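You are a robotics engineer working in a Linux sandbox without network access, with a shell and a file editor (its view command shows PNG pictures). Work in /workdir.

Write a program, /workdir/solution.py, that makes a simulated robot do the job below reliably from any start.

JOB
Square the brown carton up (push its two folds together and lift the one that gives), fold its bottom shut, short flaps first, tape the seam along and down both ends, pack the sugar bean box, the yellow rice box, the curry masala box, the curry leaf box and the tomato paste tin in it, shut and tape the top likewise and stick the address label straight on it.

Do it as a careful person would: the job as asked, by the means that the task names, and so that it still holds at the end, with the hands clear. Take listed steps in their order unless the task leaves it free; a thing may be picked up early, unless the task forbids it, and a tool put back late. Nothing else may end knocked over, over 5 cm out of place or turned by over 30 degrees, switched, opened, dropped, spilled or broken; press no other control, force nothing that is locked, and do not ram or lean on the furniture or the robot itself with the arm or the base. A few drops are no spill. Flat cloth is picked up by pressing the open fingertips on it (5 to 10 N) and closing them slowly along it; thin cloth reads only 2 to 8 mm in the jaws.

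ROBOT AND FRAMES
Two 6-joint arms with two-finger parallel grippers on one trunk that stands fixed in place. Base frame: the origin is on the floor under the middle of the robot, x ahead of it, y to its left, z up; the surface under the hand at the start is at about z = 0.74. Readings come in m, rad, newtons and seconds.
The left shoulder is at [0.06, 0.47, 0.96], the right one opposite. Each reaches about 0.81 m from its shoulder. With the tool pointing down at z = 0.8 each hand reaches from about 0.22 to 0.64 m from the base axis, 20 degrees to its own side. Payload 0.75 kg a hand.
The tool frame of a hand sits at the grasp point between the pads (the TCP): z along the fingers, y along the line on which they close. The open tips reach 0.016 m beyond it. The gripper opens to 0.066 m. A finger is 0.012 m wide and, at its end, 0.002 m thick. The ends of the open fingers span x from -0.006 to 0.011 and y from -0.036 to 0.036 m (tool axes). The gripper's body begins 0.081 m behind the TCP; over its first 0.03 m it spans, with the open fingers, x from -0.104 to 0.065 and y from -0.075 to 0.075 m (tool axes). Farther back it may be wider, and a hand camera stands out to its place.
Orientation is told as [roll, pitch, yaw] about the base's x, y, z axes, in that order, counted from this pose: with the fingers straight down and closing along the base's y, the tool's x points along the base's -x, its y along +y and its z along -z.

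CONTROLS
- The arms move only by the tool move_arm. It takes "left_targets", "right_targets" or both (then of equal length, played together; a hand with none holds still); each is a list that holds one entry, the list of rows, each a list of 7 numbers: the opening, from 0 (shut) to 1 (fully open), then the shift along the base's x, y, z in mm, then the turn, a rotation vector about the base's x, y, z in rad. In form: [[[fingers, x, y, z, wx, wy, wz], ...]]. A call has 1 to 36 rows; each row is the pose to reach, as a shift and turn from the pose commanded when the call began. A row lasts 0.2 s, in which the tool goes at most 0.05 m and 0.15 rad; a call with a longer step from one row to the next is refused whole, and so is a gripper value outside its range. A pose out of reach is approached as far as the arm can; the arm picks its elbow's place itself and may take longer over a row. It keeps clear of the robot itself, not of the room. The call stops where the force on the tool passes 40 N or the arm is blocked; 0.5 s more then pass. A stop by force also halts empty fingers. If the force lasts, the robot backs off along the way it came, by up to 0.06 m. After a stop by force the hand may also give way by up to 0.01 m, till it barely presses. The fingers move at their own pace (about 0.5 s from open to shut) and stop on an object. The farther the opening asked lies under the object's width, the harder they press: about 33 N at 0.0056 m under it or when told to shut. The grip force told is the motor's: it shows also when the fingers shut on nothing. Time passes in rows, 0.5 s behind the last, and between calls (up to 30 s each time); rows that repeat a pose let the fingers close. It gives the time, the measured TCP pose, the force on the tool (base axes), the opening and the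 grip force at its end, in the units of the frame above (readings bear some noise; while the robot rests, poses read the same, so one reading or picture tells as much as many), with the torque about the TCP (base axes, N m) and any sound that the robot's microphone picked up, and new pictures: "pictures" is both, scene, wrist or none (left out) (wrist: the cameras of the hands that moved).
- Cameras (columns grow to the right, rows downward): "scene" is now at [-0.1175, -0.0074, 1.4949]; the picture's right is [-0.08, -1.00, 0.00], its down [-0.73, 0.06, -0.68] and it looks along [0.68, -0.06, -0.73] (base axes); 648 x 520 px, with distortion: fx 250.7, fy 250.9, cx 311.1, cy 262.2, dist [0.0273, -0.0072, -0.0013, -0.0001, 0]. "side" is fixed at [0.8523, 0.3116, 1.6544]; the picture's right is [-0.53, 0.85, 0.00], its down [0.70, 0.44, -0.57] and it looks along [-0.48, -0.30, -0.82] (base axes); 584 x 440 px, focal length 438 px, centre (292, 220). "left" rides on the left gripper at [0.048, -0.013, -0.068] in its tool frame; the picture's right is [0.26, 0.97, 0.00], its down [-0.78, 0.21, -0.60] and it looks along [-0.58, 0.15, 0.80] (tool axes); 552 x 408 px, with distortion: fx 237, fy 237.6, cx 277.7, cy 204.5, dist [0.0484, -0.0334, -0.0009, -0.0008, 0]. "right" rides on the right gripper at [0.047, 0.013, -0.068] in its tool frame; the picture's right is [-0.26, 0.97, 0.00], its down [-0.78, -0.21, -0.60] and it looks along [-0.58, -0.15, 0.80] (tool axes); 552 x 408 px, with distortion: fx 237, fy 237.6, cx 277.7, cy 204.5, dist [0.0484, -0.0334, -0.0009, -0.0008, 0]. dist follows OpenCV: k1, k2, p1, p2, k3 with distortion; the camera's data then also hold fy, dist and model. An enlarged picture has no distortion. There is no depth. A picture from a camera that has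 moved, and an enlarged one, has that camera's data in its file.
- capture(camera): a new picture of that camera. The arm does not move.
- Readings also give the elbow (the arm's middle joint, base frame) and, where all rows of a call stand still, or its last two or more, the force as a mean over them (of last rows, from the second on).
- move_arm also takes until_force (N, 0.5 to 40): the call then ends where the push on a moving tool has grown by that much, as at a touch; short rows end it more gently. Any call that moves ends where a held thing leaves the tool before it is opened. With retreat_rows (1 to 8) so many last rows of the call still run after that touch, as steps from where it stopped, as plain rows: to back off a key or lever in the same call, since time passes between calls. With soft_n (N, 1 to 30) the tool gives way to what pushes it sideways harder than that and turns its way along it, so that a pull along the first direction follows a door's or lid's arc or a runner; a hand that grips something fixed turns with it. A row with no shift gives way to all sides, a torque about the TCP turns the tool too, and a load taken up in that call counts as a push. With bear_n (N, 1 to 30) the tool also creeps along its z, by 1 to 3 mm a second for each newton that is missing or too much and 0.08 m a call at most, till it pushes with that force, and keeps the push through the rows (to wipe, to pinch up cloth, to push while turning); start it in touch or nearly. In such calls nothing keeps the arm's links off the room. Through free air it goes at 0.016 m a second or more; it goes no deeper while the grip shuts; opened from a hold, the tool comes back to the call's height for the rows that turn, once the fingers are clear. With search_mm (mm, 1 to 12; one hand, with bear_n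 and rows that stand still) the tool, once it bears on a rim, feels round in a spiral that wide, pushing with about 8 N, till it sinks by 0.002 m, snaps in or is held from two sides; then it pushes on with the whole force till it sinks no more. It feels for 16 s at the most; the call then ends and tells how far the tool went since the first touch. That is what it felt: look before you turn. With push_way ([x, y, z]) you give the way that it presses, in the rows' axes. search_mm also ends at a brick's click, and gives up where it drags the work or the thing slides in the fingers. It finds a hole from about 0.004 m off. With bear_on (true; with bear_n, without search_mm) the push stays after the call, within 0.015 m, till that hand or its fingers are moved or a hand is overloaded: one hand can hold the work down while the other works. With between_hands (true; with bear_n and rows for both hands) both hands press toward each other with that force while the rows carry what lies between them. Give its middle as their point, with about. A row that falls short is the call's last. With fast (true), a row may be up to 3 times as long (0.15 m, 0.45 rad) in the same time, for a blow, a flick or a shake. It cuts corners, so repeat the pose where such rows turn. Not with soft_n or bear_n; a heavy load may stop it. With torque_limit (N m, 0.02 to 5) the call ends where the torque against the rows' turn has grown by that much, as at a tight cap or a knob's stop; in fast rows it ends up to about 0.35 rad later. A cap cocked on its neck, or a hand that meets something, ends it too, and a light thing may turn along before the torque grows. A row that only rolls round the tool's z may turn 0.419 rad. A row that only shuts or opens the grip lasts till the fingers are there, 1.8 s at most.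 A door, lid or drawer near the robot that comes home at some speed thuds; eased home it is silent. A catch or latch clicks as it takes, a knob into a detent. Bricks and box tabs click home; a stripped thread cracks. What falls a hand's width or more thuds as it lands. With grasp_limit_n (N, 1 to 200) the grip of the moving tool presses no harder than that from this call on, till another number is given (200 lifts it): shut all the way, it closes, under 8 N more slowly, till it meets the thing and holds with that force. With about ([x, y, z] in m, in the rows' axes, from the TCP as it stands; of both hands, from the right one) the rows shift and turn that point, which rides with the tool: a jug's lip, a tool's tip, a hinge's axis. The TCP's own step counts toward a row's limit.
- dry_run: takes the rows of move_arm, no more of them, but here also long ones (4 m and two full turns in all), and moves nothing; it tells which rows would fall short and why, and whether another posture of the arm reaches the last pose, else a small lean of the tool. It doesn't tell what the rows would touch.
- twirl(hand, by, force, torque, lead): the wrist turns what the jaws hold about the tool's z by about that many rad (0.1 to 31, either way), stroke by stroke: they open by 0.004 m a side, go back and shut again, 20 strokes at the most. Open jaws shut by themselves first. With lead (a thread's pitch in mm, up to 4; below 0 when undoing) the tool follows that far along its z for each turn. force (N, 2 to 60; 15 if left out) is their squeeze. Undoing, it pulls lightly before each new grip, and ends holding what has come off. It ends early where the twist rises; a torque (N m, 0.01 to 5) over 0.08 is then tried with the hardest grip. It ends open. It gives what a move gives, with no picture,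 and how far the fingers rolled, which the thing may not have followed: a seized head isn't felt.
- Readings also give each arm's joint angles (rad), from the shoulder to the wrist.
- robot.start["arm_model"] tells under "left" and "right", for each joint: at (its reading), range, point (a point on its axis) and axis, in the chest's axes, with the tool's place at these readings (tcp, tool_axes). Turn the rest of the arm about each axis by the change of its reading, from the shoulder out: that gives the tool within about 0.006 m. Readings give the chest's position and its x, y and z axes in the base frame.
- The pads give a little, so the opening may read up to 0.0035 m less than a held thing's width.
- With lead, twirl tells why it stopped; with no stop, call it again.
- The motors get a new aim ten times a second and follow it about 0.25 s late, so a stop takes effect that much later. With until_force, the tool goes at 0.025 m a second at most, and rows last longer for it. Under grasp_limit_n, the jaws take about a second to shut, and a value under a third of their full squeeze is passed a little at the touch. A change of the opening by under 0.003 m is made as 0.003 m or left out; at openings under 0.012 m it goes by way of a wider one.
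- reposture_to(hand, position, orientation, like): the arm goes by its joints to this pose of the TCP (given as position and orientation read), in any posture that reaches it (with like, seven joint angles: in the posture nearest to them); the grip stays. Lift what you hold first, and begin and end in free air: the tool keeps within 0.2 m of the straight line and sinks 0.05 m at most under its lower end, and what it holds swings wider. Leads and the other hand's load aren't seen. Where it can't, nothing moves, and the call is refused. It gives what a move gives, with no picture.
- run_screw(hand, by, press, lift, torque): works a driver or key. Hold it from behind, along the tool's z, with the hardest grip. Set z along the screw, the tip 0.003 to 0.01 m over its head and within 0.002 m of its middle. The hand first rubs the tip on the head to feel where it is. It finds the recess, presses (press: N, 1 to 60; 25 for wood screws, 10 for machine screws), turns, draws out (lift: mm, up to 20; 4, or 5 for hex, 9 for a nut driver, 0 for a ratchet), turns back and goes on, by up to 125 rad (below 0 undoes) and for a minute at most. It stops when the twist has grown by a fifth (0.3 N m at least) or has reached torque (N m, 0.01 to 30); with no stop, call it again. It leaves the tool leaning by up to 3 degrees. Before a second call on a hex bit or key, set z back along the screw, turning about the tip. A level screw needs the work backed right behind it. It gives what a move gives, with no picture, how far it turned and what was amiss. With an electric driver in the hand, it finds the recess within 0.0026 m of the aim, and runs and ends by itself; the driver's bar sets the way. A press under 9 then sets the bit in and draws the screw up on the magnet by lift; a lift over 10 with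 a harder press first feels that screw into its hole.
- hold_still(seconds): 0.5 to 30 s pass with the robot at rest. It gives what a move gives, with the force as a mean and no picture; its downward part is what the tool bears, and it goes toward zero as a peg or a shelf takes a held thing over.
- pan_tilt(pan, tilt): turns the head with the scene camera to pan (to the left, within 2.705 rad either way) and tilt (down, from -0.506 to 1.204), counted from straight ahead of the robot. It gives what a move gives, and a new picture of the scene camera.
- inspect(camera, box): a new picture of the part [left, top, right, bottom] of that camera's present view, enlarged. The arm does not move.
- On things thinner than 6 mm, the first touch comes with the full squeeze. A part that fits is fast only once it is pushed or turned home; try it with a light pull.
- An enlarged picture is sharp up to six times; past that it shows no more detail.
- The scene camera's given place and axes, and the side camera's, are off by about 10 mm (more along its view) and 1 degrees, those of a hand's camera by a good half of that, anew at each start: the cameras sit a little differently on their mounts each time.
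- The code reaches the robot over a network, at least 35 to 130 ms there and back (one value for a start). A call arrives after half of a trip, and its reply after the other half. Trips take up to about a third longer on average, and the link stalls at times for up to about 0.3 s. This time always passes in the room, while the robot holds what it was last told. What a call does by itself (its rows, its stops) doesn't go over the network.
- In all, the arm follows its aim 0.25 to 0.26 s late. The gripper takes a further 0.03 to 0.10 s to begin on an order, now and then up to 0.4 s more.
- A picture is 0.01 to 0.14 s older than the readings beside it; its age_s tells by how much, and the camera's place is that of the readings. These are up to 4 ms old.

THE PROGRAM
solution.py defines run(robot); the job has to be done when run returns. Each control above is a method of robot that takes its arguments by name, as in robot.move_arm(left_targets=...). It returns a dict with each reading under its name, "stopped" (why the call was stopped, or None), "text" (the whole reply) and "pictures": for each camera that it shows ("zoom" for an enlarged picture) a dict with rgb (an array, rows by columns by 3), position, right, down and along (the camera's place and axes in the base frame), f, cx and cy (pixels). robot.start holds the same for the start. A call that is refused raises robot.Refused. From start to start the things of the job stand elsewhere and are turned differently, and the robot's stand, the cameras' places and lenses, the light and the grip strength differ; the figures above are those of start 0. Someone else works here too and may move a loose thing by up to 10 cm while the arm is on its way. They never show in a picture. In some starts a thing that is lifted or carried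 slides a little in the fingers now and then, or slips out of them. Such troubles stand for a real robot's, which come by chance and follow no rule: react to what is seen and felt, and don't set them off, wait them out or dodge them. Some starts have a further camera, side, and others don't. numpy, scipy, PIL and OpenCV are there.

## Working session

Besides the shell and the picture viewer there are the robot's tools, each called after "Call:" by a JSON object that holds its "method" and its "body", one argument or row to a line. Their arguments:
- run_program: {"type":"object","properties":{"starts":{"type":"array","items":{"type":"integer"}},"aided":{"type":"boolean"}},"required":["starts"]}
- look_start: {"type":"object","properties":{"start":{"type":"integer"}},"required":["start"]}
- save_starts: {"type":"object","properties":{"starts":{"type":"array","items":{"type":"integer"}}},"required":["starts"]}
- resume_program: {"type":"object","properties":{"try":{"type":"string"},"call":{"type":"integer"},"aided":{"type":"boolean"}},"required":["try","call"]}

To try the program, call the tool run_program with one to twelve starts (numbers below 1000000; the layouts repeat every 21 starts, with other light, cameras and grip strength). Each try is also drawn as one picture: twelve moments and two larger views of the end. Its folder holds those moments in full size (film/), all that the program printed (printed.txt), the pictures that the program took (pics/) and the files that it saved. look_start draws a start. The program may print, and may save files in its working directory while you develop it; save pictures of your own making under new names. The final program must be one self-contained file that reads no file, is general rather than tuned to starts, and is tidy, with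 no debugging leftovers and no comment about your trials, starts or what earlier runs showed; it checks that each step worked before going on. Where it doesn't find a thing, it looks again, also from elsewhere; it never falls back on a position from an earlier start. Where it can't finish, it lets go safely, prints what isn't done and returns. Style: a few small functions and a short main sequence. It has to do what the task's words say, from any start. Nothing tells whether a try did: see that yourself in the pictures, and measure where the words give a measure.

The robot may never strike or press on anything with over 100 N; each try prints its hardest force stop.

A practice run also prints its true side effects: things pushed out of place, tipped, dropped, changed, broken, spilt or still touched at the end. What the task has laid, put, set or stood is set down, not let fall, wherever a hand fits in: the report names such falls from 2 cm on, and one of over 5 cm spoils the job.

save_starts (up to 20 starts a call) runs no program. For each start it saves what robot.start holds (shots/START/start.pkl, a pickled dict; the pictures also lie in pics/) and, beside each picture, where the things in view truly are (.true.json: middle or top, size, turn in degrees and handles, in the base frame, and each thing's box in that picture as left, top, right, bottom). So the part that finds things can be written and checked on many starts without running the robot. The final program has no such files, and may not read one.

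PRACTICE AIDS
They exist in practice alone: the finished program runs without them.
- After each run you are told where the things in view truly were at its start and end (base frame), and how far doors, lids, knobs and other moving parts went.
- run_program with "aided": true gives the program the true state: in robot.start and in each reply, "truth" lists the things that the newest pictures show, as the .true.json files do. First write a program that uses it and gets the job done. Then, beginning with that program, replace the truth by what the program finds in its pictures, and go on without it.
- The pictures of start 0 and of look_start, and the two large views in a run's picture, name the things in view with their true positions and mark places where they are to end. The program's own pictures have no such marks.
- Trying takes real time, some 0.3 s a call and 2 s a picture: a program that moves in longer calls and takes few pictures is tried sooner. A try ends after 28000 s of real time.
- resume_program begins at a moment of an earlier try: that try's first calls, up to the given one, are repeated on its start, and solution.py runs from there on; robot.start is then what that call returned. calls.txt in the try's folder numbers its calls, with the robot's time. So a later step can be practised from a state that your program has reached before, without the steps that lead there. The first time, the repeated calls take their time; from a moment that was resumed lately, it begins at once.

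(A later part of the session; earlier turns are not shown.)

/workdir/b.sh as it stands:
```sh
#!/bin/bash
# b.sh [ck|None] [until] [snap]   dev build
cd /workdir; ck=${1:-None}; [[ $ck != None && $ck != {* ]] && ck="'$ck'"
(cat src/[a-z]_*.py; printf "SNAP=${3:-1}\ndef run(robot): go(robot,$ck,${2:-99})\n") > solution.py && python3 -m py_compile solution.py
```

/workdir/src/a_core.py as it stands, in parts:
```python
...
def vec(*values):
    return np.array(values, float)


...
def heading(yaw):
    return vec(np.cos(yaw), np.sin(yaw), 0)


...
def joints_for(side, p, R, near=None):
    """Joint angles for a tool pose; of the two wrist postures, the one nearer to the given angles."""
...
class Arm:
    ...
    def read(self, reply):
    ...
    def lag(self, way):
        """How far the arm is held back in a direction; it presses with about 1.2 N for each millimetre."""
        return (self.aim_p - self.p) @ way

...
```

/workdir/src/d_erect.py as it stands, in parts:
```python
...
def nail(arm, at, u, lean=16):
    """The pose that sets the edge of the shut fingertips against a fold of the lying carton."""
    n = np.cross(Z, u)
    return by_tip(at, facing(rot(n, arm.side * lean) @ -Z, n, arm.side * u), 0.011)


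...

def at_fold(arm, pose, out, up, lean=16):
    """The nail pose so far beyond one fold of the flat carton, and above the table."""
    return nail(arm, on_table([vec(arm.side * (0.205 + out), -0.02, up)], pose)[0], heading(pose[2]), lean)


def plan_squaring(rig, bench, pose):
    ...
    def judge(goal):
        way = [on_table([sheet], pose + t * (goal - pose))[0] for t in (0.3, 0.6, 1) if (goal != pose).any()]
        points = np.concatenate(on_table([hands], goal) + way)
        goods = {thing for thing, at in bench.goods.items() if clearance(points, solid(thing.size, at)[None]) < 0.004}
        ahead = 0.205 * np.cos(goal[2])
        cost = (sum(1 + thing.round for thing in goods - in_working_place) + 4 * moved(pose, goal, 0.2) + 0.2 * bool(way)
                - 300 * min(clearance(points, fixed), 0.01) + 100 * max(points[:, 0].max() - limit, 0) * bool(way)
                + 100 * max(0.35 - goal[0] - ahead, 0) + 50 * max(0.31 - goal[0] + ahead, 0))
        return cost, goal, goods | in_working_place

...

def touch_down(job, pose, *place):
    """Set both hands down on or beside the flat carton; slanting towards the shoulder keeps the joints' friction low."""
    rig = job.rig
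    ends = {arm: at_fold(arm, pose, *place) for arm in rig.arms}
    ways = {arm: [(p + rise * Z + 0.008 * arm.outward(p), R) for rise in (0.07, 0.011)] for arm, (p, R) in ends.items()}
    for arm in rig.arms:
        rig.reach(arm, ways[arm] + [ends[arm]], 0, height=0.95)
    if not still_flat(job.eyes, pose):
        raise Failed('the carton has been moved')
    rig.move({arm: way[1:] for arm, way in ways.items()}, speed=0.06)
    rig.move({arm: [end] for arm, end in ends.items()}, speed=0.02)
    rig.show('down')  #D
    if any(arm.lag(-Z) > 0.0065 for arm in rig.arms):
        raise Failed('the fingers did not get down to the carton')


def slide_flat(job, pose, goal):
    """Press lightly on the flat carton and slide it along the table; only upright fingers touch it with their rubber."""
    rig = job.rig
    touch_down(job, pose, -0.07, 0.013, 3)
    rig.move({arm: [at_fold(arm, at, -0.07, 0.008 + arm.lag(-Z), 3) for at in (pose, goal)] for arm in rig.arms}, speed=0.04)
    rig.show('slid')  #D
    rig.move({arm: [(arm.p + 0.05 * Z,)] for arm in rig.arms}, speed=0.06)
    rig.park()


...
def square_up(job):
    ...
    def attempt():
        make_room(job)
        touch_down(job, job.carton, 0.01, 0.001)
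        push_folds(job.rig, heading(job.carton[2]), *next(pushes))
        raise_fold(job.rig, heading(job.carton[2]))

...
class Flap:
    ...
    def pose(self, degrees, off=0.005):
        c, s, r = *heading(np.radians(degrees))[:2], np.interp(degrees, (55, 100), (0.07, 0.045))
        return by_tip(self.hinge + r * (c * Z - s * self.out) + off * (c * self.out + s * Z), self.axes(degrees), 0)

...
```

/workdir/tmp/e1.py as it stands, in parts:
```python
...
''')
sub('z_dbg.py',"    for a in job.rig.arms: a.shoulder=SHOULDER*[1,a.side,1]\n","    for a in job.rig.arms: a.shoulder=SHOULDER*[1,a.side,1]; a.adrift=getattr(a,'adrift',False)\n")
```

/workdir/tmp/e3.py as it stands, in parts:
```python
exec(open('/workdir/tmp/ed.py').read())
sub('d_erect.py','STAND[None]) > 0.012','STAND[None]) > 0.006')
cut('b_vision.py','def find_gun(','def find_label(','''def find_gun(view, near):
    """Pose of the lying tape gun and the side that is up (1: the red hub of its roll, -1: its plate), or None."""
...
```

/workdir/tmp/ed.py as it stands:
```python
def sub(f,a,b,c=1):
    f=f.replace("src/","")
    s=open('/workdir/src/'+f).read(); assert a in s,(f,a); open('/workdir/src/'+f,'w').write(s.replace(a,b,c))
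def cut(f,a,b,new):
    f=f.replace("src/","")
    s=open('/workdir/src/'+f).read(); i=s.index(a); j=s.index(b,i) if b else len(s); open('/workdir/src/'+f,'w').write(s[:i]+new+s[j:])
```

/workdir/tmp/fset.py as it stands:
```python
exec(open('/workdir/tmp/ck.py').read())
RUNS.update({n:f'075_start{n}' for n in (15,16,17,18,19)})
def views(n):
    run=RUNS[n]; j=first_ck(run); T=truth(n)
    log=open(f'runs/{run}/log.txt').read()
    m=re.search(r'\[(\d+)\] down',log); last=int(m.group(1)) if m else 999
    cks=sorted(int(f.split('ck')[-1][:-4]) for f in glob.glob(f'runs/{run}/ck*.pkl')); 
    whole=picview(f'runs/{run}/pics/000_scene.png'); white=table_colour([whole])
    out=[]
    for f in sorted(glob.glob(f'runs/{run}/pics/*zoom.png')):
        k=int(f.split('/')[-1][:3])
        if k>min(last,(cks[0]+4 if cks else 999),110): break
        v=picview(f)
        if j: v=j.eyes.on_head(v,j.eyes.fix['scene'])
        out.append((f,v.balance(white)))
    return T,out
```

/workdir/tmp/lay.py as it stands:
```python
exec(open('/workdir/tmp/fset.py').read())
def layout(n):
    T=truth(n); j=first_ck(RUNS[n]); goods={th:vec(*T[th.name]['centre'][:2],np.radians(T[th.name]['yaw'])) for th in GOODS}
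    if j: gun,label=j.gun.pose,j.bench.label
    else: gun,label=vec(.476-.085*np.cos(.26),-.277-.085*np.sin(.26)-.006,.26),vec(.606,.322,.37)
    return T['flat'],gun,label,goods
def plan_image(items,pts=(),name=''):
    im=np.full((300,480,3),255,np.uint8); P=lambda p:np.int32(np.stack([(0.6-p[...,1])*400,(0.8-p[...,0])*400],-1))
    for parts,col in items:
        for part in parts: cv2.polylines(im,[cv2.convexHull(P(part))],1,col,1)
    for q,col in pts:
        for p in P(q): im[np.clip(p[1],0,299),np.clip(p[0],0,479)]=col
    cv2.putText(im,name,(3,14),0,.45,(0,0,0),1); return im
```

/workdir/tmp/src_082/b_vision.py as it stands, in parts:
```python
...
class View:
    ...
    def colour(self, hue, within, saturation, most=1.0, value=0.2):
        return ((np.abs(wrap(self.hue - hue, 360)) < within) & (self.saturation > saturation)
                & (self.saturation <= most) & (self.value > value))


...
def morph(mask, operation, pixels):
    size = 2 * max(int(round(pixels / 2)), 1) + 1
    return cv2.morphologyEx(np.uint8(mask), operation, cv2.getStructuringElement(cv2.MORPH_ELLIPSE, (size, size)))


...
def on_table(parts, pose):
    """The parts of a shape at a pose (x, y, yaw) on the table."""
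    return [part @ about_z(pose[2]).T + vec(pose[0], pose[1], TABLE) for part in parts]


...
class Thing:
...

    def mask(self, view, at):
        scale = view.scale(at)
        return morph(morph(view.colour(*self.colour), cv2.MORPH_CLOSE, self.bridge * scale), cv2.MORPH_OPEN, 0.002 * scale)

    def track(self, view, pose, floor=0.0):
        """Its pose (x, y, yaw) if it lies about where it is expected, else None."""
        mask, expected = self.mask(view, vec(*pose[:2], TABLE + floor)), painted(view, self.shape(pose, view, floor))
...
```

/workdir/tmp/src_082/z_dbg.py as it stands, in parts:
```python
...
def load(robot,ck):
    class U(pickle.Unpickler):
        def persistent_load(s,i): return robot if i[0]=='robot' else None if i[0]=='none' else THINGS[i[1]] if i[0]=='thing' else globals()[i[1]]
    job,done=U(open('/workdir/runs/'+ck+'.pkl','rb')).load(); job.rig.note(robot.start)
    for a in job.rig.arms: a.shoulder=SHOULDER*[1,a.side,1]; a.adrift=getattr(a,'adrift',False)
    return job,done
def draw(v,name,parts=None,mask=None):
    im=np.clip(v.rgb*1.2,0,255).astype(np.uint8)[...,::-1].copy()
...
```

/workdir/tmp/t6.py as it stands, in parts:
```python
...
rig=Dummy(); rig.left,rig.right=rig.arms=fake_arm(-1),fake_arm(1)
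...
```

```bash
cd /workdir; cat tmp/t2.py | head -30; cat tmp/t6.py; python3 tmp/t2.py 2>&1 | tail -22 | cut -c1-200
```

```text
exec(open('/workdir/tmp/fset.py').read())
from multiprocessing import Pool
def one(n):
    T,vs=views(n); run=RUNS[n]; j=first_ck(run); rows=[]
    if j:
        for f in sorted(glob.glob(f'runs/{run}/pics/*_left.png')+glob.glob(f'runs/{run}/pics/*_right.png')):
            k=int(f.split('/')[-1][:3])
            if 4<k<64: vs.append((f,picview(f).balance(j.eyes.white[f.split('_')[-1][:-4]])))
    for f,v in vs:
        at=v.on_level(v.size/2,TABLE)
        for th in GOODS:
            p=th.find(v,at); t=vec(*T[th.name]['centre'])
            vis=v.shows(v.project(solid(th.size,vec(*t[:2],np.radians(T[th.name]['yaw']))))).all() and norm(t-at)<.33
            rows.append((th.name[:11],n,f.split('/')[-1][:-4],None if p is None else norm(p[:2]-t[:2]),vis,p))
    return rows
rows=sum(Pool(2).map(one,range(20)),[])
for th in GOODS:
    R=[r for r in rows if r[0]==th.name[:11]]
    for z in (1,0):
        Q=[r for r in R if ('zoom' in r[2])==z]
        print(th.name,'zoom' if z else 'hand','visible',sum(r[4] for r in Q),'found',sum(r[3] is not None for r in Q),'missed',[(r[1],r[2][:3]) for r in Q if r[4] and r[3] is None] if z else '','BAD',[(r[1],r[2],round(r[3],2)) for r in Q if r[3] and r[3]>(.045 if z else .09)])
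exec(open('/workdir/tmp/lay.py').read())
import time
rig=Dummy(); rig.left,rig.right=rig.arms=fake_arm(-1),fake_arm(1)
for c in ((.326,.003,-85.5),(.3456,.0554,-88.4),(.3684,.0079,-88.8),(.3783,-.0743,-82.6),(.388,.0191,-77.7),(.4351,.077,-90.5),(.477,.04,-103),(.506,-.036,-86)):
    try:
        w,t=plan_standing(rig,vec(c[0],c[1],np.radians(c[2]))); print(c,'pitch',round(np.degrees(np.arcsin(-w[rig.left][0][1][2,2]))),'end',w[rig.left][-1][0])
    except Failed as e: print(c,e)
ims=[]
for n in range(20):
    pose,gun,label,goods=layout(n); b=Bench(rig,None,Dummy()); b.gun.pose,b.label,b.goods=gun,label,dict(goods)
    t=time.time(); goal,way=plan_squaring(rig,b,pose); b.lay=lambda *a:None; out=[]
    needed=[solid((0.41,0.27,0.1),pose),solid((0.52,0.28,0.1),goal),*WORKING_PLACE]
    for th in filter(way.__contains__,GOODS):
        def pick(thing,parts):
            room,w,arm=plan_grasp(rig,thing,b.goods[thing],b.solids(parts,thing)); out.append(f'{thing.name.split()[1]}:{arm.name[0]}{room:.3f}'); return arm,w,None
        b.pick=pick; b.set_aside(th,flat(pose),needed)
    parts=opened(np.r_[PACKING_POSE,-.6,-.6]); rooms=[]; left=dict(b.goods)
    for th in GOODS:
        rooms.append(round(float(plan_grasp(rig,th,b.goods[th],b.solids(parts,th))[0]),3)); del b.goods[th]
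    print(n,(goal-pose)[:2],np.degrees(goal-pose)[2].round(),out,rooms,round(time.time()-t,1))
    ims.append(plan_image([(flat(goal),(0,120,200)),(WORKING_PLACE,(200,200,200)),(on_table(GUN,gun)+on_table(FEEDER,label),(0,0,0)),([solid(t.size,p) for t,p in goods.items()],(190,190,190)),([solid(t.size,p) for t,p in left.items()],(255,0,0))],name=str(n))[30:270])
cv2.imwrite('tmp/m.png',cv2.resize(np.vstack([np.hstack(ims[i:i+4]) for i in range(0,20,4)]),None,fx=.75,fy=.75,interpolation=cv2.INTER_AREA))
sugar bean box zoom visible 70 found 71 missed [(6, '073'), (6, '074'), (6, '075')] BAD []
sugar bean box hand visible 95 found 34 missed  BAD []
yellow rice box zoom visible 62 found 59 missed [(2, '070'), (2, '071'), (2, '072')] BAD []
yellow rice box hand visible 3 found 5 missed  BAD []
curry masala box zoom visible 76 found 72 missed [(13, '004'), (13, '064'), (15, '004'), (15, '064'), (16, '004'), (16, '064')] BAD []
curry masala box hand visible 180 found 86 missed  BAD []
curry leaf box zoom visible 80 found 81 missed [(4, '076'), (7, '072')] BAD []
curry leaf box hand visible 97 found 55 missed  BAD []
tomato paste tin zoom visible 39 found 42 missed [(16, '003'), (16, '068'), (17, '003'), (17, '070'), (17, '080'), (17, '082')] BAD []
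tomato paste tin hand visible 161 found 118 missed  BAD []
```

```bash
cd /workdir; cat > tmp/e.py <<'EOF'
exec(open('/workdir/tmp/ed.py').read())
sub('b_vision.py',"return morph(morph(view.colour(*self.colour), cv2.MORPH_CLOSE, self.bridge * scale), cv2.MORPH_OPEN, 0.002 * scale)",
"""mask = view.colour(*self.colour)
        mask = morph(mask, cv2.MORPH_OPEN, 0.002 * scale) if scale > 1500 else mask
        return morph(morph(mask, cv2.MORPH_CLOSE, self.bridge * scale), cv2.MORPH_OPEN, 0.002 * scale)""")
sub('d_erect.py','''def at_fold(arm, pose, out, up, lean=16):
    """The nail pose so far beyond one fold of the flat carton, and above the table."""
    return nail(arm, on_table([vec(arm.side * (0.205 + out), -0.02, up)], pose)[0], heading(pose[2]), lean)
''','''def at_fold(arm, pose, out, up, lean=16, ahead=-0.02):
    """The nail pose so far beyond one fold of the flat carton, and above the table."""
    return nail(arm, on_table([vec(arm.side * (0.205 + out), ahead, up)], pose)[0], heading(pose[2]), lean)


def on_sheet(arm, pose, up=0.013):
    """The pose that presses on the flat carton; only upright fingers touch it with their rubber."""
    return at_fold(arm, pose, -0.05, up, 3, -0.036)


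def beside_fold(arm, pose):
    return at_fold(arm, pose, 0.01, 0.001)
''')
sub('d_erect.py',"""        ahead = 0.205 * np.cos(goal[2])
""","""        ahead, touches = 0.205 * np.cos(goal[2]), [(beside_fold, goal)] + [(on_sheet, pose), (on_sheet, goal)] * bool(way)
        margin = min(arm.margin(joints_for(arm.side, *touch(arm, at))) for arm in rig.arms for touch, at in touches)
""")
sub('d_erect.py',"+ 50 * max(0.31 - goal[0] + ahead, 0))","+ 50 * max(0.31 - goal[0] + ahead, 0) + 20 * (margin < 0.15))")
sub('d_erect.py',"def touch_down(job, pose, *place):","def touch_down(job, pose, touch):")
sub('d_erect.py',"ends = {arm: at_fold(arm, pose, *place) for arm in rig.arms}","ends = {arm: touch(arm, pose) for arm in rig.arms}")
sub('d_erect.py','"""Press lightly on the flat carton and slide it along the table; only upright fingers touch it with their rubber."""','"""Press lightly on the flat carton and slide it along the table."""')
sub('d_erect.py',"touch_down(job, pose, -0.07, 0.013, 3)","touch_down(job, pose, on_sheet)")
sub('d_erect.py',"at_fold(arm, at, -0.07, 0.008 + arm.lag(-Z), 3) for at","on_sheet(arm, at, 0.008 + arm.lag(-Z)) for at")
sub('d_erect.py',"touch_down(job, job.carton, 0.01, 0.001)","touch_down(job, job.carton, beside_fold)")
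EOF
python3 tmp/e.py; python3 tmp/t2.py 2>&1 | tail -22 | cut -c1-200; sed -i '/^for c in ((.326/,/except Failed as e: print(c,e)/d' tmp/t6.py; python3 tmp/t6.py | cut -c1-200
```

```text
sugar bean box zoom visible 70 found 71 missed [(6, '073'), (6, '074'), (6, '075')] BAD []
sugar bean box hand visible 95 found 34 missed  BAD []
yellow rice box zoom visible 62 found 59 missed [(2, '070'), (2, '071'), (2, '072')] BAD []
yellow rice box hand visible 3 found 5 missed  BAD []
curry masala box zoom visible 76 found 72 missed [(13, '004'), (13, '064'), (15, '004'), (15, '064'), (16, '004'), (16, '064')] BAD []
curry masala box hand visible 180 found 86 missed  BAD []
curry leaf box zoom visible 80 found 81 missed [(4, '076'), (7, '072')] BAD []
curry leaf box hand visible 97 found 55 missed  BAD []
tomato paste tin zoom visible 39 found 42 missed [(16, '003'), (16, '068'), (17, '003'), (17, '070'), (17, '080'), (17, '082')] BAD []
tomato paste tin hand visible 161 found 118 missed  BAD []
0 [0.   0.04] -5.0 ['bean:l0.010', 'masala:l0.010'] [0.01, 0.01, 0.01, 0.01, 0.01] 7.0
1 [0. 0.] 0.0 ['bean:l0.010'] [0.01, 0.01, 0.01, 0.01, 0.01] 6.7
2 [0.   0.02] -10.0 [] [0.01, 0.01, 0.01, 0.01, 0.01] 4.3
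3 [ 0.02 -0.02] 0.0 [] [0.01, 0.01, 0.01, 0.01, 0.01] 4.2
4 [0. 0.] 0.0 [] [0.01, 0.01, 0.003, 0.01, 0.01] 4.2
5 [-0.04 -0.04] -15.0 [] [0.01, 0.01, 0.01, 0.01, 0.01] 4.3
6 [0. 0.] 0.0 [] [0.01, 0.01, 0.01, 0.01, 0.01] 4.5
7 [0.02 0.02] 10.0 [] [0.01, 0.01, 0.01, 0.01, 0.01] 4.0
8 [-0.02  0.02] -10.0 [] [0.01, 0.01, 0.01, 0.01, 0.01] 4.2
9 [-0.04  0.06] -5.0 ['bean:l0.010'] [0.01, 0.01, 0.01, 0.01, 0.01] 5.8
10 [0.04 0.  ] 10.0 [] [0.01, 0.01, 0.01, 0.01, 0.01] 4.3
11 [0. 0.] 0.0 [] [0.01, 0.01, 0.01, 0.01, 0.01] 4.1
12 [-0.04  0.02] 0.0 [] [0.01, 0.01, 0.01, 0.01, 0.01] 4.7
13 [0. 0.] 0.0 [] [0.01, 0.01, 0.01, 0.008, 0.01] 5.6
14 [0. 0.] 0.0 [] [0.01, 0.01, 0.01, 0.009, 0.01] 4.8
15 [-0.02  0.  ] 0.0 ['masala:l0.010'] [0.002, 0.01, 0.01, 0.01, 0.01] 6.5
16 [-0.02  0.02] -5.0 ['bean:l0.010', 'paste:r0.010'] [0.01, 0.01, 0.01, 0.01, 0.01] 8.6
17 [0. 0.] 0.0 [] [0.01, 0.01, 0.01, 0.01, 0.01] 5.0
18 [0.   0.04] -15.0 ['masala:l0.010'] [0.01, 0.01, 0.01, 0.01, 0.01] 6.3
19 [0. 0.] 0.0 [] [0.01, 0.01, 0.01, 0.01, 0.01] 4.9
```

```bash
cd /workdir; cat > tmp/e.py <<'EOF'
exec(open('/workdir/tmp/ed.py').read())
sub('b_vision.py',"""    def mask(self, view, at):
        scale = view.scale(at)
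        mask = view.colour(*self.colour)
        mask = morph(mask, cv2.MORPH_OPEN, 0.002 * scale) if scale > 1500 else mask
""",'''    def mask(self, view, at):
        """Its colour, with the print on it bridged; in a close view, thin stray edges are cleared first."""
        mask, scale = view.colour(*self.colour), view.scale(at)
        if scale > 1500:
            mask = morph(mask, cv2.MORPH_OPEN, 0.002 * scale)
''')
sub('z_dbg.py',"    return job,done\n","    job.bench.doubted=None\n    return job,done+(int(ck[:3])<=82 and done>=2)\n")
EOF
python3 tmp/e.py; ./b.sh 082_start48/ck385 99 2; ./final.sh >/dev/null; python3 names.py; ./b.sh 082_start48/ck385 99 2; tail -2 solution.py
```

```text
unused ['run']
unused methods []
longest 144
SNAP=2
def run(robot): go(robot,'082_start48/ck385',99)
```

Call:
{"method": "resume_program", "body": {
  "try": "082_start48",
  "call": 385,
  "aided": true
}}

```text
start 48: the program ran to its end; ended at 886 s after 131 calls; force stops 0; side effects: none; picture: runs/085_start48/film.png
truly, at the start (base frame, m): brown carton middle [0.37, -0.054, 0.742], turned -84.0 degrees; sugar bean box middle [0.46, 0.331, 0.761], turned -103.0 degrees; brown carton inside top [0.325, -0.058, 0.828], turned -84.0 degrees; yellow rice box middle [0.296, 0.207, 0.761], turned -29.0 degrees; curry masala box middle [0.44, 0.176, 0.755], turned 24.0 degrees; curry leaf box middle [0.283, 0.305, 0.754], turned -5.0 degrees; tomato paste tin middle [0.26, -0.394, 0.759], turned -61.0 degrees; address label middle [0.645, 0.067, 0.815], turned -51.0 degrees; brown carton left wall middle [0.366, -0.019, 0.749], turned to 2.0 degrees (shut 90.0, open 0.0); brown carton front bottom flap middle [0.276, -0.063, 0.742],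 turned to 0.0 degrees (shut 90.0, open 0.0); brown carton left bottom flap middle [0.277, -0.028, 0.749], turned to 0.0 degrees (shut 90.0, open 0.0); brown carton back wall middle [0.386, -0.223, 0.752], turned to 178.0 degrees (shut 90.0, open 0.0); brown carton back bottom flap middle [0.293, -0.232, 0.752], turned to 0.0 degrees (shut 90.0, open 0.0); brown carton front top flap middle [0.463, -0.045, 0.742], turned to 0.0 degrees (shut 90.0, open 0.0); brown carton left top flap middle [0.456, -0.01, 0.749], turned to 0.0 degrees (shut 90.0, open 0.0); brown carton back top flap middle [0.479, -0.214, 0.752], turned to 0.0 degrees (shut 90.0, open 0.0)
truly, at the end (base frame, m): brown carton middle [0.358, -0.119, 0.792], turned 158.0 degrees; curry leaf box middle [0.392, -0.01, 0.799], turned -111.0 degrees; address label middle [0.401, 0.002, 0.845], turned -113.0 degrees; red tape gun middle [0.497, -0.444, 0.769], turned 34.0 degrees; brown carton front top flap middle [0.374, -0.079, 0.843], turned to 90.1 degrees (shut 90.0, open 0.0); brown carton left top flap middle [0.46, -0.068, 0.836], turned to 94.1 degrees (shut 90.0, open 0.0)
truly, parts that move: brown carton left wall turns from 90 (shut) to 0 (open) degrees: 2 at the start, 2 to 87.8 on the way, 87.8 at the end; brown carton front bottom flap turns from 90 (shut) to 0 (open) degrees: 0 at the start, 0 to 0 on the way, 0 at the end; brown carton left bottom flap turns from 90 (shut) to 0 (open) degrees: 0 at the start, 0 to 89.7 on the way, 89.7 at the end; brown carton back wall turns from 90 (shut) to 0 (open) degrees: 178 at the start, 92.2 to 178 on the way, 92.2 at the end; brown carton back bottom flap turns from 90 (shut) to 0 (open) degrees: 0 at the start, 0 to 0 on the way, 0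 at the end; brown carton front top flap turns from 90 (shut) to 0 (open) degrees: 0 at the start, 0 to 90.3 on the way, 90.1 at the end; brown carton left top flap turns from 90 (shut) to 0 (open) degrees: 0 at the start, 0 to 94.1 on the way, 94.1 at the end; brown carton back top flap turns from 90 (shut) to 0 (open) degrees: 0 at the start, 0 to 90.3 on the way, 90.3 at the end
```

```bash
cd /workdir; r=085_start48; grep -E "^  +[0-9]+ \(|text|^gun \[|FAILED|STOP|TROUBLE|^tape|label|DONE" runs/$r/log.txt | cut -c1-150 | sed 's/\.\([] ]\)/\1/g' | tr -s ' ' | head -48
```

```text
gun [-4.2 0 1.9] [0.1 4.9 0.1] 0.46
gun [-0.7 0.2 1.1] [ 0 -1.4 -0.1] 0.78
 405 (-0.016, -0.04, 3.0) [-1 2 -1] [-8 9 -4] [-0.2 0.2 -0.4] 91 90.2 [-20 -1 -85] -8.0
 407 (0.016, -0.04, 3.0, 0.004) [-22 -0 1] [-11 7 -4] r [-0.1 -2.7 0.3] 91 90.1 [-25 -0 -84] -15.0
 409 (0.016, -0.012, 3.0, 0.004) [-20 -2 1] [-5 2 -8] r [ 0.3 -2.4 0.5] 91 89.7 [-24 -1 -84] -14.0
 411 (0.01, 0.001, 5.0) [-9 -3 3] [-9 7 -3] [-0.1 -0.9 -0 ] 91 90.1 [-24 -1 -83] -13.0
 413 (0.015, 0.007, 8.0) [-2 2 2] [-7 8 -2] [-0.4 0.1 -0.6] 92 90.4 [-26 0 -84] -11.0
 415 (0.026, -0.011, 10.0, -0.006, 3.3) [-13 5 19] [-3 1 11] r [-2.6 -2 -0.6] 90 89.3 [-33 -2 -81] -21.0
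 417 (0.08, -0.011, 10.0, -0.006, 3.3) [-9 0 19] [-5 7 3] rr [-2.3 -1.4 -0.4] 90 89.0 [-31 -2 -83] -23.0
 422 (0.08, -0.011, 10.0, -0.006, 3.3) [-7 -0 20] [-2 4 1] [-2.4 -1.2 -0.6] 90 89.1 [-31 -1 -83] -23.0
 424 (0.16, -0.011, 15.0, -0.006, 3.3) [-7 3 20] [-3 6 5] rr [-2.6 -1.2 0.3] 90 89.3 [-37 -0 -80] -21.0
 426 (0.24, -0.011, 25.0, -0.006, 2.5) [-11 2 19] [-3 -5 4] rr [-1.6 -1.6 0.6] 90 89.1 [-52 -0 -72] -20.0
 430 (0.256, -0.002, 25.0) [-3 -1 6] [ 0 6 -4] [-0.7 -0.1 -0.4] 91 90.7 [-49 1 -74] -18.0
 432 (0.27, -0.004, 30.0) [-1 2 4] [-2 -6 -4] [-0.9 0.3 -0.6] 92 90.9 [-55 1 -70] -18.0
 434 (0.274, -0.008, 45.0) [0 4 2] [-3 -7 -4] [-0.7 0.4 -0.4] 91 90.7 [-71 0 -53] -19.0
 436 (0.266, -0.016, 58.0) [-1 2 2] [-3 -5 -3] [-1.1 0.4 -0.7] 91 91.1 [-80 -0 -36] -20.0
 438 (0.248, -0.016, 58.0) [ 5 2 -3] [ 7 7 -7] [-0.6 1 0.1] 91 90.6 [-80 1 -38] -19.0
 440 (0.226, -0.018, 58.0) [14 5 -5] [10 7 -7] r [-1.4 2.1 0.4] 92 91.4 [-79 1 -43] -19.0
 442 (0.226, -0.018, 58.0) [13 5 -5] [11 6 -7] [-1.5 2.4 0.5] 92 91.5 [-78 2 -44] -19.0
[443] text: ['heard: rip, snap, rip']
 444 (0.226, -0.035, 58.0) [14 5 -5] [ 7 -0 -1] rr [-1.7 2.5 0.6] 92 91.7 [-79 1 -44] -18.0
 446 (0.226, -0.058, 57.0) [14 5 -3] [ 6 -1 -1] r [-1.6 2 0.4] 92 91.7 [-79 2 -45] -19.0
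 448 (0.228, -0.058, 50.0) [11 6 -2] [ 9 6 -6] [-1.1 1.7 0.3] 91 91.1 [-73 1 -53] -19.0
 450 (0.231, -0.058, 44.0) [11 7 3] [ 9 6 -5] [-1.4 1.3 0.6] 91 91.5 [-67 1 -60] -19.0
 452 (0.234, -0.058, 38.0) [12 7 6] [ 8 6 -3] [-1.7 1.6 0.7] 92 91.7 [-61 2 -68] -18.0
 454 (0.238, -0.058, 32.0) [13 10 6] [ 9 7 -3] [-2.1 1.8 0.4] 91 92.1 [-54 1 -74] -20.0
 456 (0.29, -0.045, 35.0) [1 3 3] [-3 -6 -3] [-0.6 0.7 -0.8] 91 90.6 [-61 1 -68] -19.0
[457] text: ['heard: snap']
 458 (0.31, 0.03, 50.0) [-1 2 4] [-4 -6 -4] [-0.8 0.3 -0.5] 91 90.8 [-74 1 -51] -19.0
tape 1 [0.22, 0.21, 0.2, 0.21, 0.19, 0.18, 0.17]
tape -1 [0.27, 0.28, 0.28, 0.26, 0.16, 0.26, 0.26]
label [-1.2 -1.3] [-0.1 -1.9 10 3.5] 0.75
[497] label [[0.409, -0.002, 0.912], -120.0, 56]
[500] label [[0.406, -0.001, 0.858], -113.0, 0]
[503] label [[0.406, -0.001, 0.858], -113.0, 0]
[510] label [[0.401, 0.002, 0.845], -113.0, 0]
label at (array([-0.0005, 0.0405]), np.float64(-0.7)) 1.0
[514] label [[0.401, 0.002, 0.845], -113.0, 0]
checkpoint 515 sticking the label on 885 cpu 4
DONE
```

```bash
cd /workdir && ls && wc -l src/*.py && cat b.sh final.sh sum.sh x.sh && ls runs | tail -5
```

```text
__pycache__
b.sh
crop.py
dev
final.sh
l.sh
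mont.py
names.py
pics
runs
shots
solution.py
src
start0
sum.sh
tmp
walls.py
x.sh
   452 src/a_core.py
   370 src/b_vision.py
   189 src/c_eyes.py
   357 src/d_erect.py
   290 src/e_tape.py
    88 src/f_turn.py
   227 src/g_pack.py
   133 src/h_label.py
    38 src/i_main.py
   103 src/z_dbg.py
  2247 total
#!/bin/bash
# b.sh [ck|None] [until] [snap]   dev build
cd /workdir; ck=${1:-None}; [[ $ck != None && $ck != {* ]] && ck="'$ck'"
(cat src/[a-z]_*.py; printf "SNAP=${3:-1}\ndef run(robot): go(robot,$ck,${2:-99})\n") > solution.py && python3 -m py_compile solution.py
#!/bin/bash
cd /workdir; cat src/[a-y]_*.py | grep -v '#D$' > solution.py && python3 -m py_compile solution.py && python3 -m pyflakes solution.py 2>/dev/null; wc -l solution.py
#!/bin/bash
# sum.sh run : short summary of the logs
for d in $(ls -d /workdir/runs/$1_* | sort -V); do n=${d##*start}; echo "== $n (layout $((n%21)))"; grep -E "TROUBLE|FAILED|STOP|DONE|Traceback|Error|label at|REFUSED|thud${2:+|$2}" $d/log.txt $d/printed.txt -h | sed 's/(the readings are from after.*//; s/; the commanded pose is.*one//' | cut -c1-150 | head -${3:-12}; done
#!/bin/bash
# x.sh tmp/exp.py : dev build with an experiment's own run()
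cd /workdir; (cat src/[a-z]_*.py; echo "SNAP=1"; cat $1) > solution.py && python3 -m py_compile solution.py
082_start60
082_start61
083_start58
084_start48
085_start48
```

```bash
cd /workdir && cat src/i_main.py src/z_dbg.py
```

```text
# ---------------------------------------------------------------- the job

def get_ready(job):
    job.rig.park()
    calibrate(job.rig, job.eyes)
    job.gun = Gun(job.rig, job.eyes)
    job.bench = Bench(job.rig, job.eyes, job.gun)


STEPS = (('finding the carton', get_ready, 2),
         ('squaring the carton up', square_up, 1),
         ('standing it up', stand_up, 3),
         ('turning it to the working place', turn_endwise, 3),
         ('folding the short bottom flaps', fold_short, 3),
         ('shutting and taping the bottom', lambda job: tape_shut(job, upturned), 3),
         ('clearing the tape gun away', lambda job: job.gun.bring_home(), 3),
         ('tipping the carton on end', tip_on_end, 3),
         ('setting it upright', set_upright, 3),
         ('packing the goods', pack, 1),
         ('shutting the top', fold_top, 2),
         ('taping the top', lambda job: tape_shut(job, closing), 3),
         ('sticking the label on', stick_label, 1),
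         ('putting the tape gun back', lambda job: job.gun.bring_home(), 3))


def run(robot):
    job = Job(robot)
    for done, (_, step, tries) in enumerate(STEPS):
        try:
            job.rig.retry(lambda: step(job), tries=tries)
        except Failed as trouble:
            with contextlib.suppress(Failed, robot.Refused):
                job.rig.withdraw()
            print(f'Stopped: {trouble}. Not done:', ', '.join(name for name, _, _ in STEPS[done:]))
            return
    print('The carton is packed, taped and labelled.')


# ---- development helpers
import pickle, os, traceback, time
np.set_printoptions(precision=4, suppress=True, linewidth=200)
_log=open('log.txt','w',buffering=1); DBG={}; CUR=[None]
def log(*a): print(*a,file=_log)
Rig0=Rig
class Rig(Rig0):
    n=0; t=0
    def note(s,r):
        s.last=r; s.t=r.get('t',s.t); CUR[0]=s
        if r.get('stopped'): log(f'[{s.n}]  STOP',r['stopped'][:130])
        extra=[l for l in r['text'].split('\n') if not l.startswith(('left_','right_','t:','chest','head','left joints','right joints','stop')) and 'times; it' not in l and l and l!='taken' and not re.fullmatch(r'heard: rip(, rip)*',l)]
        if extra and s.n: log(f'[{s.n}]  text:',str(extra).replace('out of reach, approached as far as the arm can','')[:200])
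        return Rig0.note(s,r)
    def call(s,name,**kw):
        s.n+=1
        try: return Rig0.call(s,name,**kw)
        except s.robot.Refused as e: s.n-=1; log(f'[{s.n}] REFUSED',name,str(e)[:150]); raise
    def trouble(s,e): log(f'[{s.n}] TROUBLE',str(e)[:110],*[f'{t.name}:{t.lineno}' for t in traceback.extract_tb(e.__traceback__)[1:] if t.name not in('<lambda>','retry','move','play','go')]); s.show(); s.call('capture',camera='scene'); s.ang()
    def show(s,tag='',*hs):
        for h in hs or s.arms:
            log(f'[{s.n}] {tag} {h.name[0]} p{np.round(h.p,3)} dp{np.round((h.p-h.aim_p)*1000).astype(int)} dR{np.round(np.degrees(rotvec(h.R@h.aim_R.T)),1)} f{np.round(h.force).astype(int)} w{h.width} q{np.round(h.q,1)}')
    def snap(s,cam='scene'):
        if SNAP or cam is None: return s.call('capture',camera='scene')
    def ang(s,tag=''):
        sh=lambda n:''.join(w[0] if w!='back' else 'k' for w in n.split()[2:])
        if s.last.get('truth'): log(f'[{s.n}]',tag,' '.join(sorted(f"{sh(t['name'])}={t['now']:.0f}" for t in s.last.get('truth',[]) if 'now' in t)),*[(t['centre'],t['yaw'],t['tilt']) for t in s.last.get('truth',[]) if t['name']=='brown carton'])
    def truth(s,name): return next((t for t in s.last.get('truth') or [] if name in t['name']),None)
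    def thing(s,name):
        t=s.truth(name)
        if t: log(f'[{s.n}]',name,[t.get(k) for k in ('centre','yaw','tilt')])
    def keep(s,view,tag,**kw):
        d={k:v for k,v in view.__dict__.items() if k not in('hue','saturation','value','robot')}; d['rgb']=np.uint8(d['rgb'].round())
        pickle.dump(dict(view=d,white=JOB[0].eyes.white,truth=s.last.get('truth'),**kw),open(f'v{s.n:03d}_{tag}.pkl','wb'))
JOB=[None]; THINGS={t.name:t for t in (*GOODS,HANDLE,LABEL)}
def save(job,done):
    class P(pickle.Pickler):
        def persistent_id(s,o):
            if o is job.rig.robot: return ('robot',)
            if o is job.rig.last or isinstance(o,np.ndarray) and o.size>1e5: return ('none',)
            if isinstance(o,Thing): return ('thing',o.name)
            if isinstance(o,type) and globals().get(o.__name__) is o: return ('cls',o.__name__)
    with open(f'ck{job.rig.n}.pkl','wb') as f: P(f).dump((job,done))
    log('checkpoint',job.rig.n,STEPS[done][0],round(job.rig.t),f'cpu {time.process_time():.0f}')
def load(robot,ck):
    class U(pickle.Unpickler):
        def persistent_load(s,i): return robot if i[0]=='robot' else None if i[0]=='none' else THINGS[i[1]] if i[0]=='thing' else globals()[i[1]]
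    job,done=U(open('/workdir/runs/'+ck+'.pkl','rb')).load(); job.rig.note(robot.start)
    for a in job.rig.arms: a.shoulder=SHOULDER*[1,a.side,1]; a.adrift=getattr(a,'adrift',False)
    job.bench.doubted=None
    return job,done+(int(ck[:3])<=82 and done>=2)
def draw(v,name,parts=None,mask=None):
    im=np.clip(v.rgb*1.2,0,255).astype(np.uint8)[...,::-1].copy()
    if mask is not None: cv2.drawContours(im,cv2.findContours(np.uint8(mask),cv2.RETR_LIST,cv2.CHAIN_APPROX_NONE)[0],-1,(0,255,0),1)
    if parts is not None:
        for p in v.project(outline(v,parts)[0]@np.concatenate(parts)): cv2.circle(im,tuple(int(a) for a in p),1,(255,0,255),-1)
    cv2.imwrite(f'{name}{CUR[0].n:03d}.png',im)
def unfold(v,box,W=.0005):
    a=np.arange(-.09,.09,W); ims=[]
    for kind,r in (('top',np.arange(-.122,.122,W)),('near',np.arange(0,-.1,-W))):
        A,B=np.meshgrid(a,r)
        P=box.top-A[...,None]*box.w+(B[...,None]*box.m+.0025*Z if kind=='top' else (B[...,None]+.0025)*Z+.122*box.m)
        im=np.clip(sample(v.rgb,v.project(P))*1.5,0,255).astype(np.uint8)[...,::-1].copy()
        for k in range(0,len(r),int(round(.01/W))): im[k,:8]=255
        im[0]=(0,255,0); ims.append(im)
    return np.vstack(ims)
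def dbg_fit(view,shape,x,score,start):
    draw(view,'fit',shape(x)); CUR[0].keep(view,'box',x=x,shape=shape.__name__); log('see',shape.__name__,x[:2].round(4),np.degrees(x[2:]).round(1),round(score,2),start if any(start) else '')
def dbg_gun(g,view,parts,held,x,support):
    draw(view,'gun',parts); a=g.arm; g.rig.keep(view,'gun',p=a.p,R=a.R,origin=g.origin,axes=g.axes); log('gun',(x[:3]*1000).round(1),np.degrees(x[3:]).round(1),round(support,2))
def dbg_roll(gun,box,pt):
    B=np.array([box.m,box.w,Z]); r=gun.arm; rig=gun.rig; rips='r'*' '.join(re.findall('heard.*',rig.last['text'])).count('rip'); more=[np.degrees(B@rotvec(r.R@r.aim_R.T)).round(1)]
    if SNAP>1:
        rig.snap(); t=rig.truth('gun'); A=r.R@gun.axes
        if t: more+=[t['tilt'],round(float(np.degrees(np.arccos(A[2,2]))),1),(B@(vec(*t['centre'])-r.p-r.R@gun.origin)*1000).round(),t['yaw']]
    log(' ',rig.n,tuple(round(float(a),3) for a in pt),(B@(r.p+r.R@(gun.origin+gun.axes@ROLLER)-box.at(pt[0]-.122,0,pt[1]+.0025))*1000).round(),(B@r.force).round(),rips,*more)
def dbg_tape(job,shape):
    box=Box(job.carton,RIMS[shape]); v=job.eyes.scene(box.top,.2); job.rig.keep(v,'tape',x=job.carton,rim=RIMS[shape]); cv2.imwrite(f'tape{job.rig.n:03d}.png',unfold(v,box))
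def dbg_wall(v,box,end):
    A,B=np.meshgrid(np.arange(-.09,.09,.001),np.arange(.02,-.11,-.001)); P=box.top-end*A[...,None]*box.w+np.minimum(B,0)[...,None]*Z+end*(.122-np.maximum(B,0))[...,None]*box.m
    im=sample(v.rgb,v.project(P)); im=np.clip(im*130/np.median(im[30:100]),0,255).astype(np.uint8)[...,::-1].copy(); im[20::10,:6]=255; im[20,::3]=(0,255,0); cv2.imwrite(f'wall{CUR[0].n:03d}{"nf"[end<0]}.png',im)
def dbg_held(rig,arm,thing,held=None):
    if held is not None: DBG['held']=held.mean(0)
    if SNAP and rig.robot.start.get('truth'):
        v=JOB[0].eyes.hand(arm); rig.keep(v,'held',name=thing.name,p=arm.p,R=arm.R,held=DBG['held']); t=rig.truth(thing.name)
        if t: log('   in hand',(((vec(*t['centre'])-arm.p)@arm.R-DBG['held'])*1000).round(),t['yaw'],t['tilt'],arm.width)
def dbg_packed(job):
    rig=job.rig; rig.call('capture',camera='scene'); box=Box(job.carton,FLOOR)
    log(*[(t['name'][:12],((vec(*t['centre'])-box.top)@np.c_[box.m,box.w,Z]).round(3),t['yaw'],t['tilt']) for t in rig.last.get('truth') or [] if t['name'] in [g.name for g in GOODS]])
def dbg_label(job,box,pose):
    log('label at',None if pose is None else (((vec(*pose[:2],0)-box.top)@np.c_[box.m,box.w]).round(4),round(np.degrees(wrap(pose[2]-box.pose[2],np.pi)),1)),round(getattr(LABEL,'dbg',0),2)); job.rig.thing('label'); dbg_tape(job,closing)
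def go(robot,ck=None,until=99):
    if isinstance(ck,dict): ck=min(ck,key=lambda k:abs(ck[k]-robot.start['t']))
    job,done=load(robot,ck) if ck else (Job(robot),-1); JOB[0]=job
    for k,(name,step,tries) in enumerate(STEPS):
        if done<k<=until:
            try: job.rig.retry(lambda:step(job),tries=tries)
            except Failed as e:
                log('FAILED',name,e); print('FAILED',name,e); return job
            save(job,k)
    log('DONE'); return job
```

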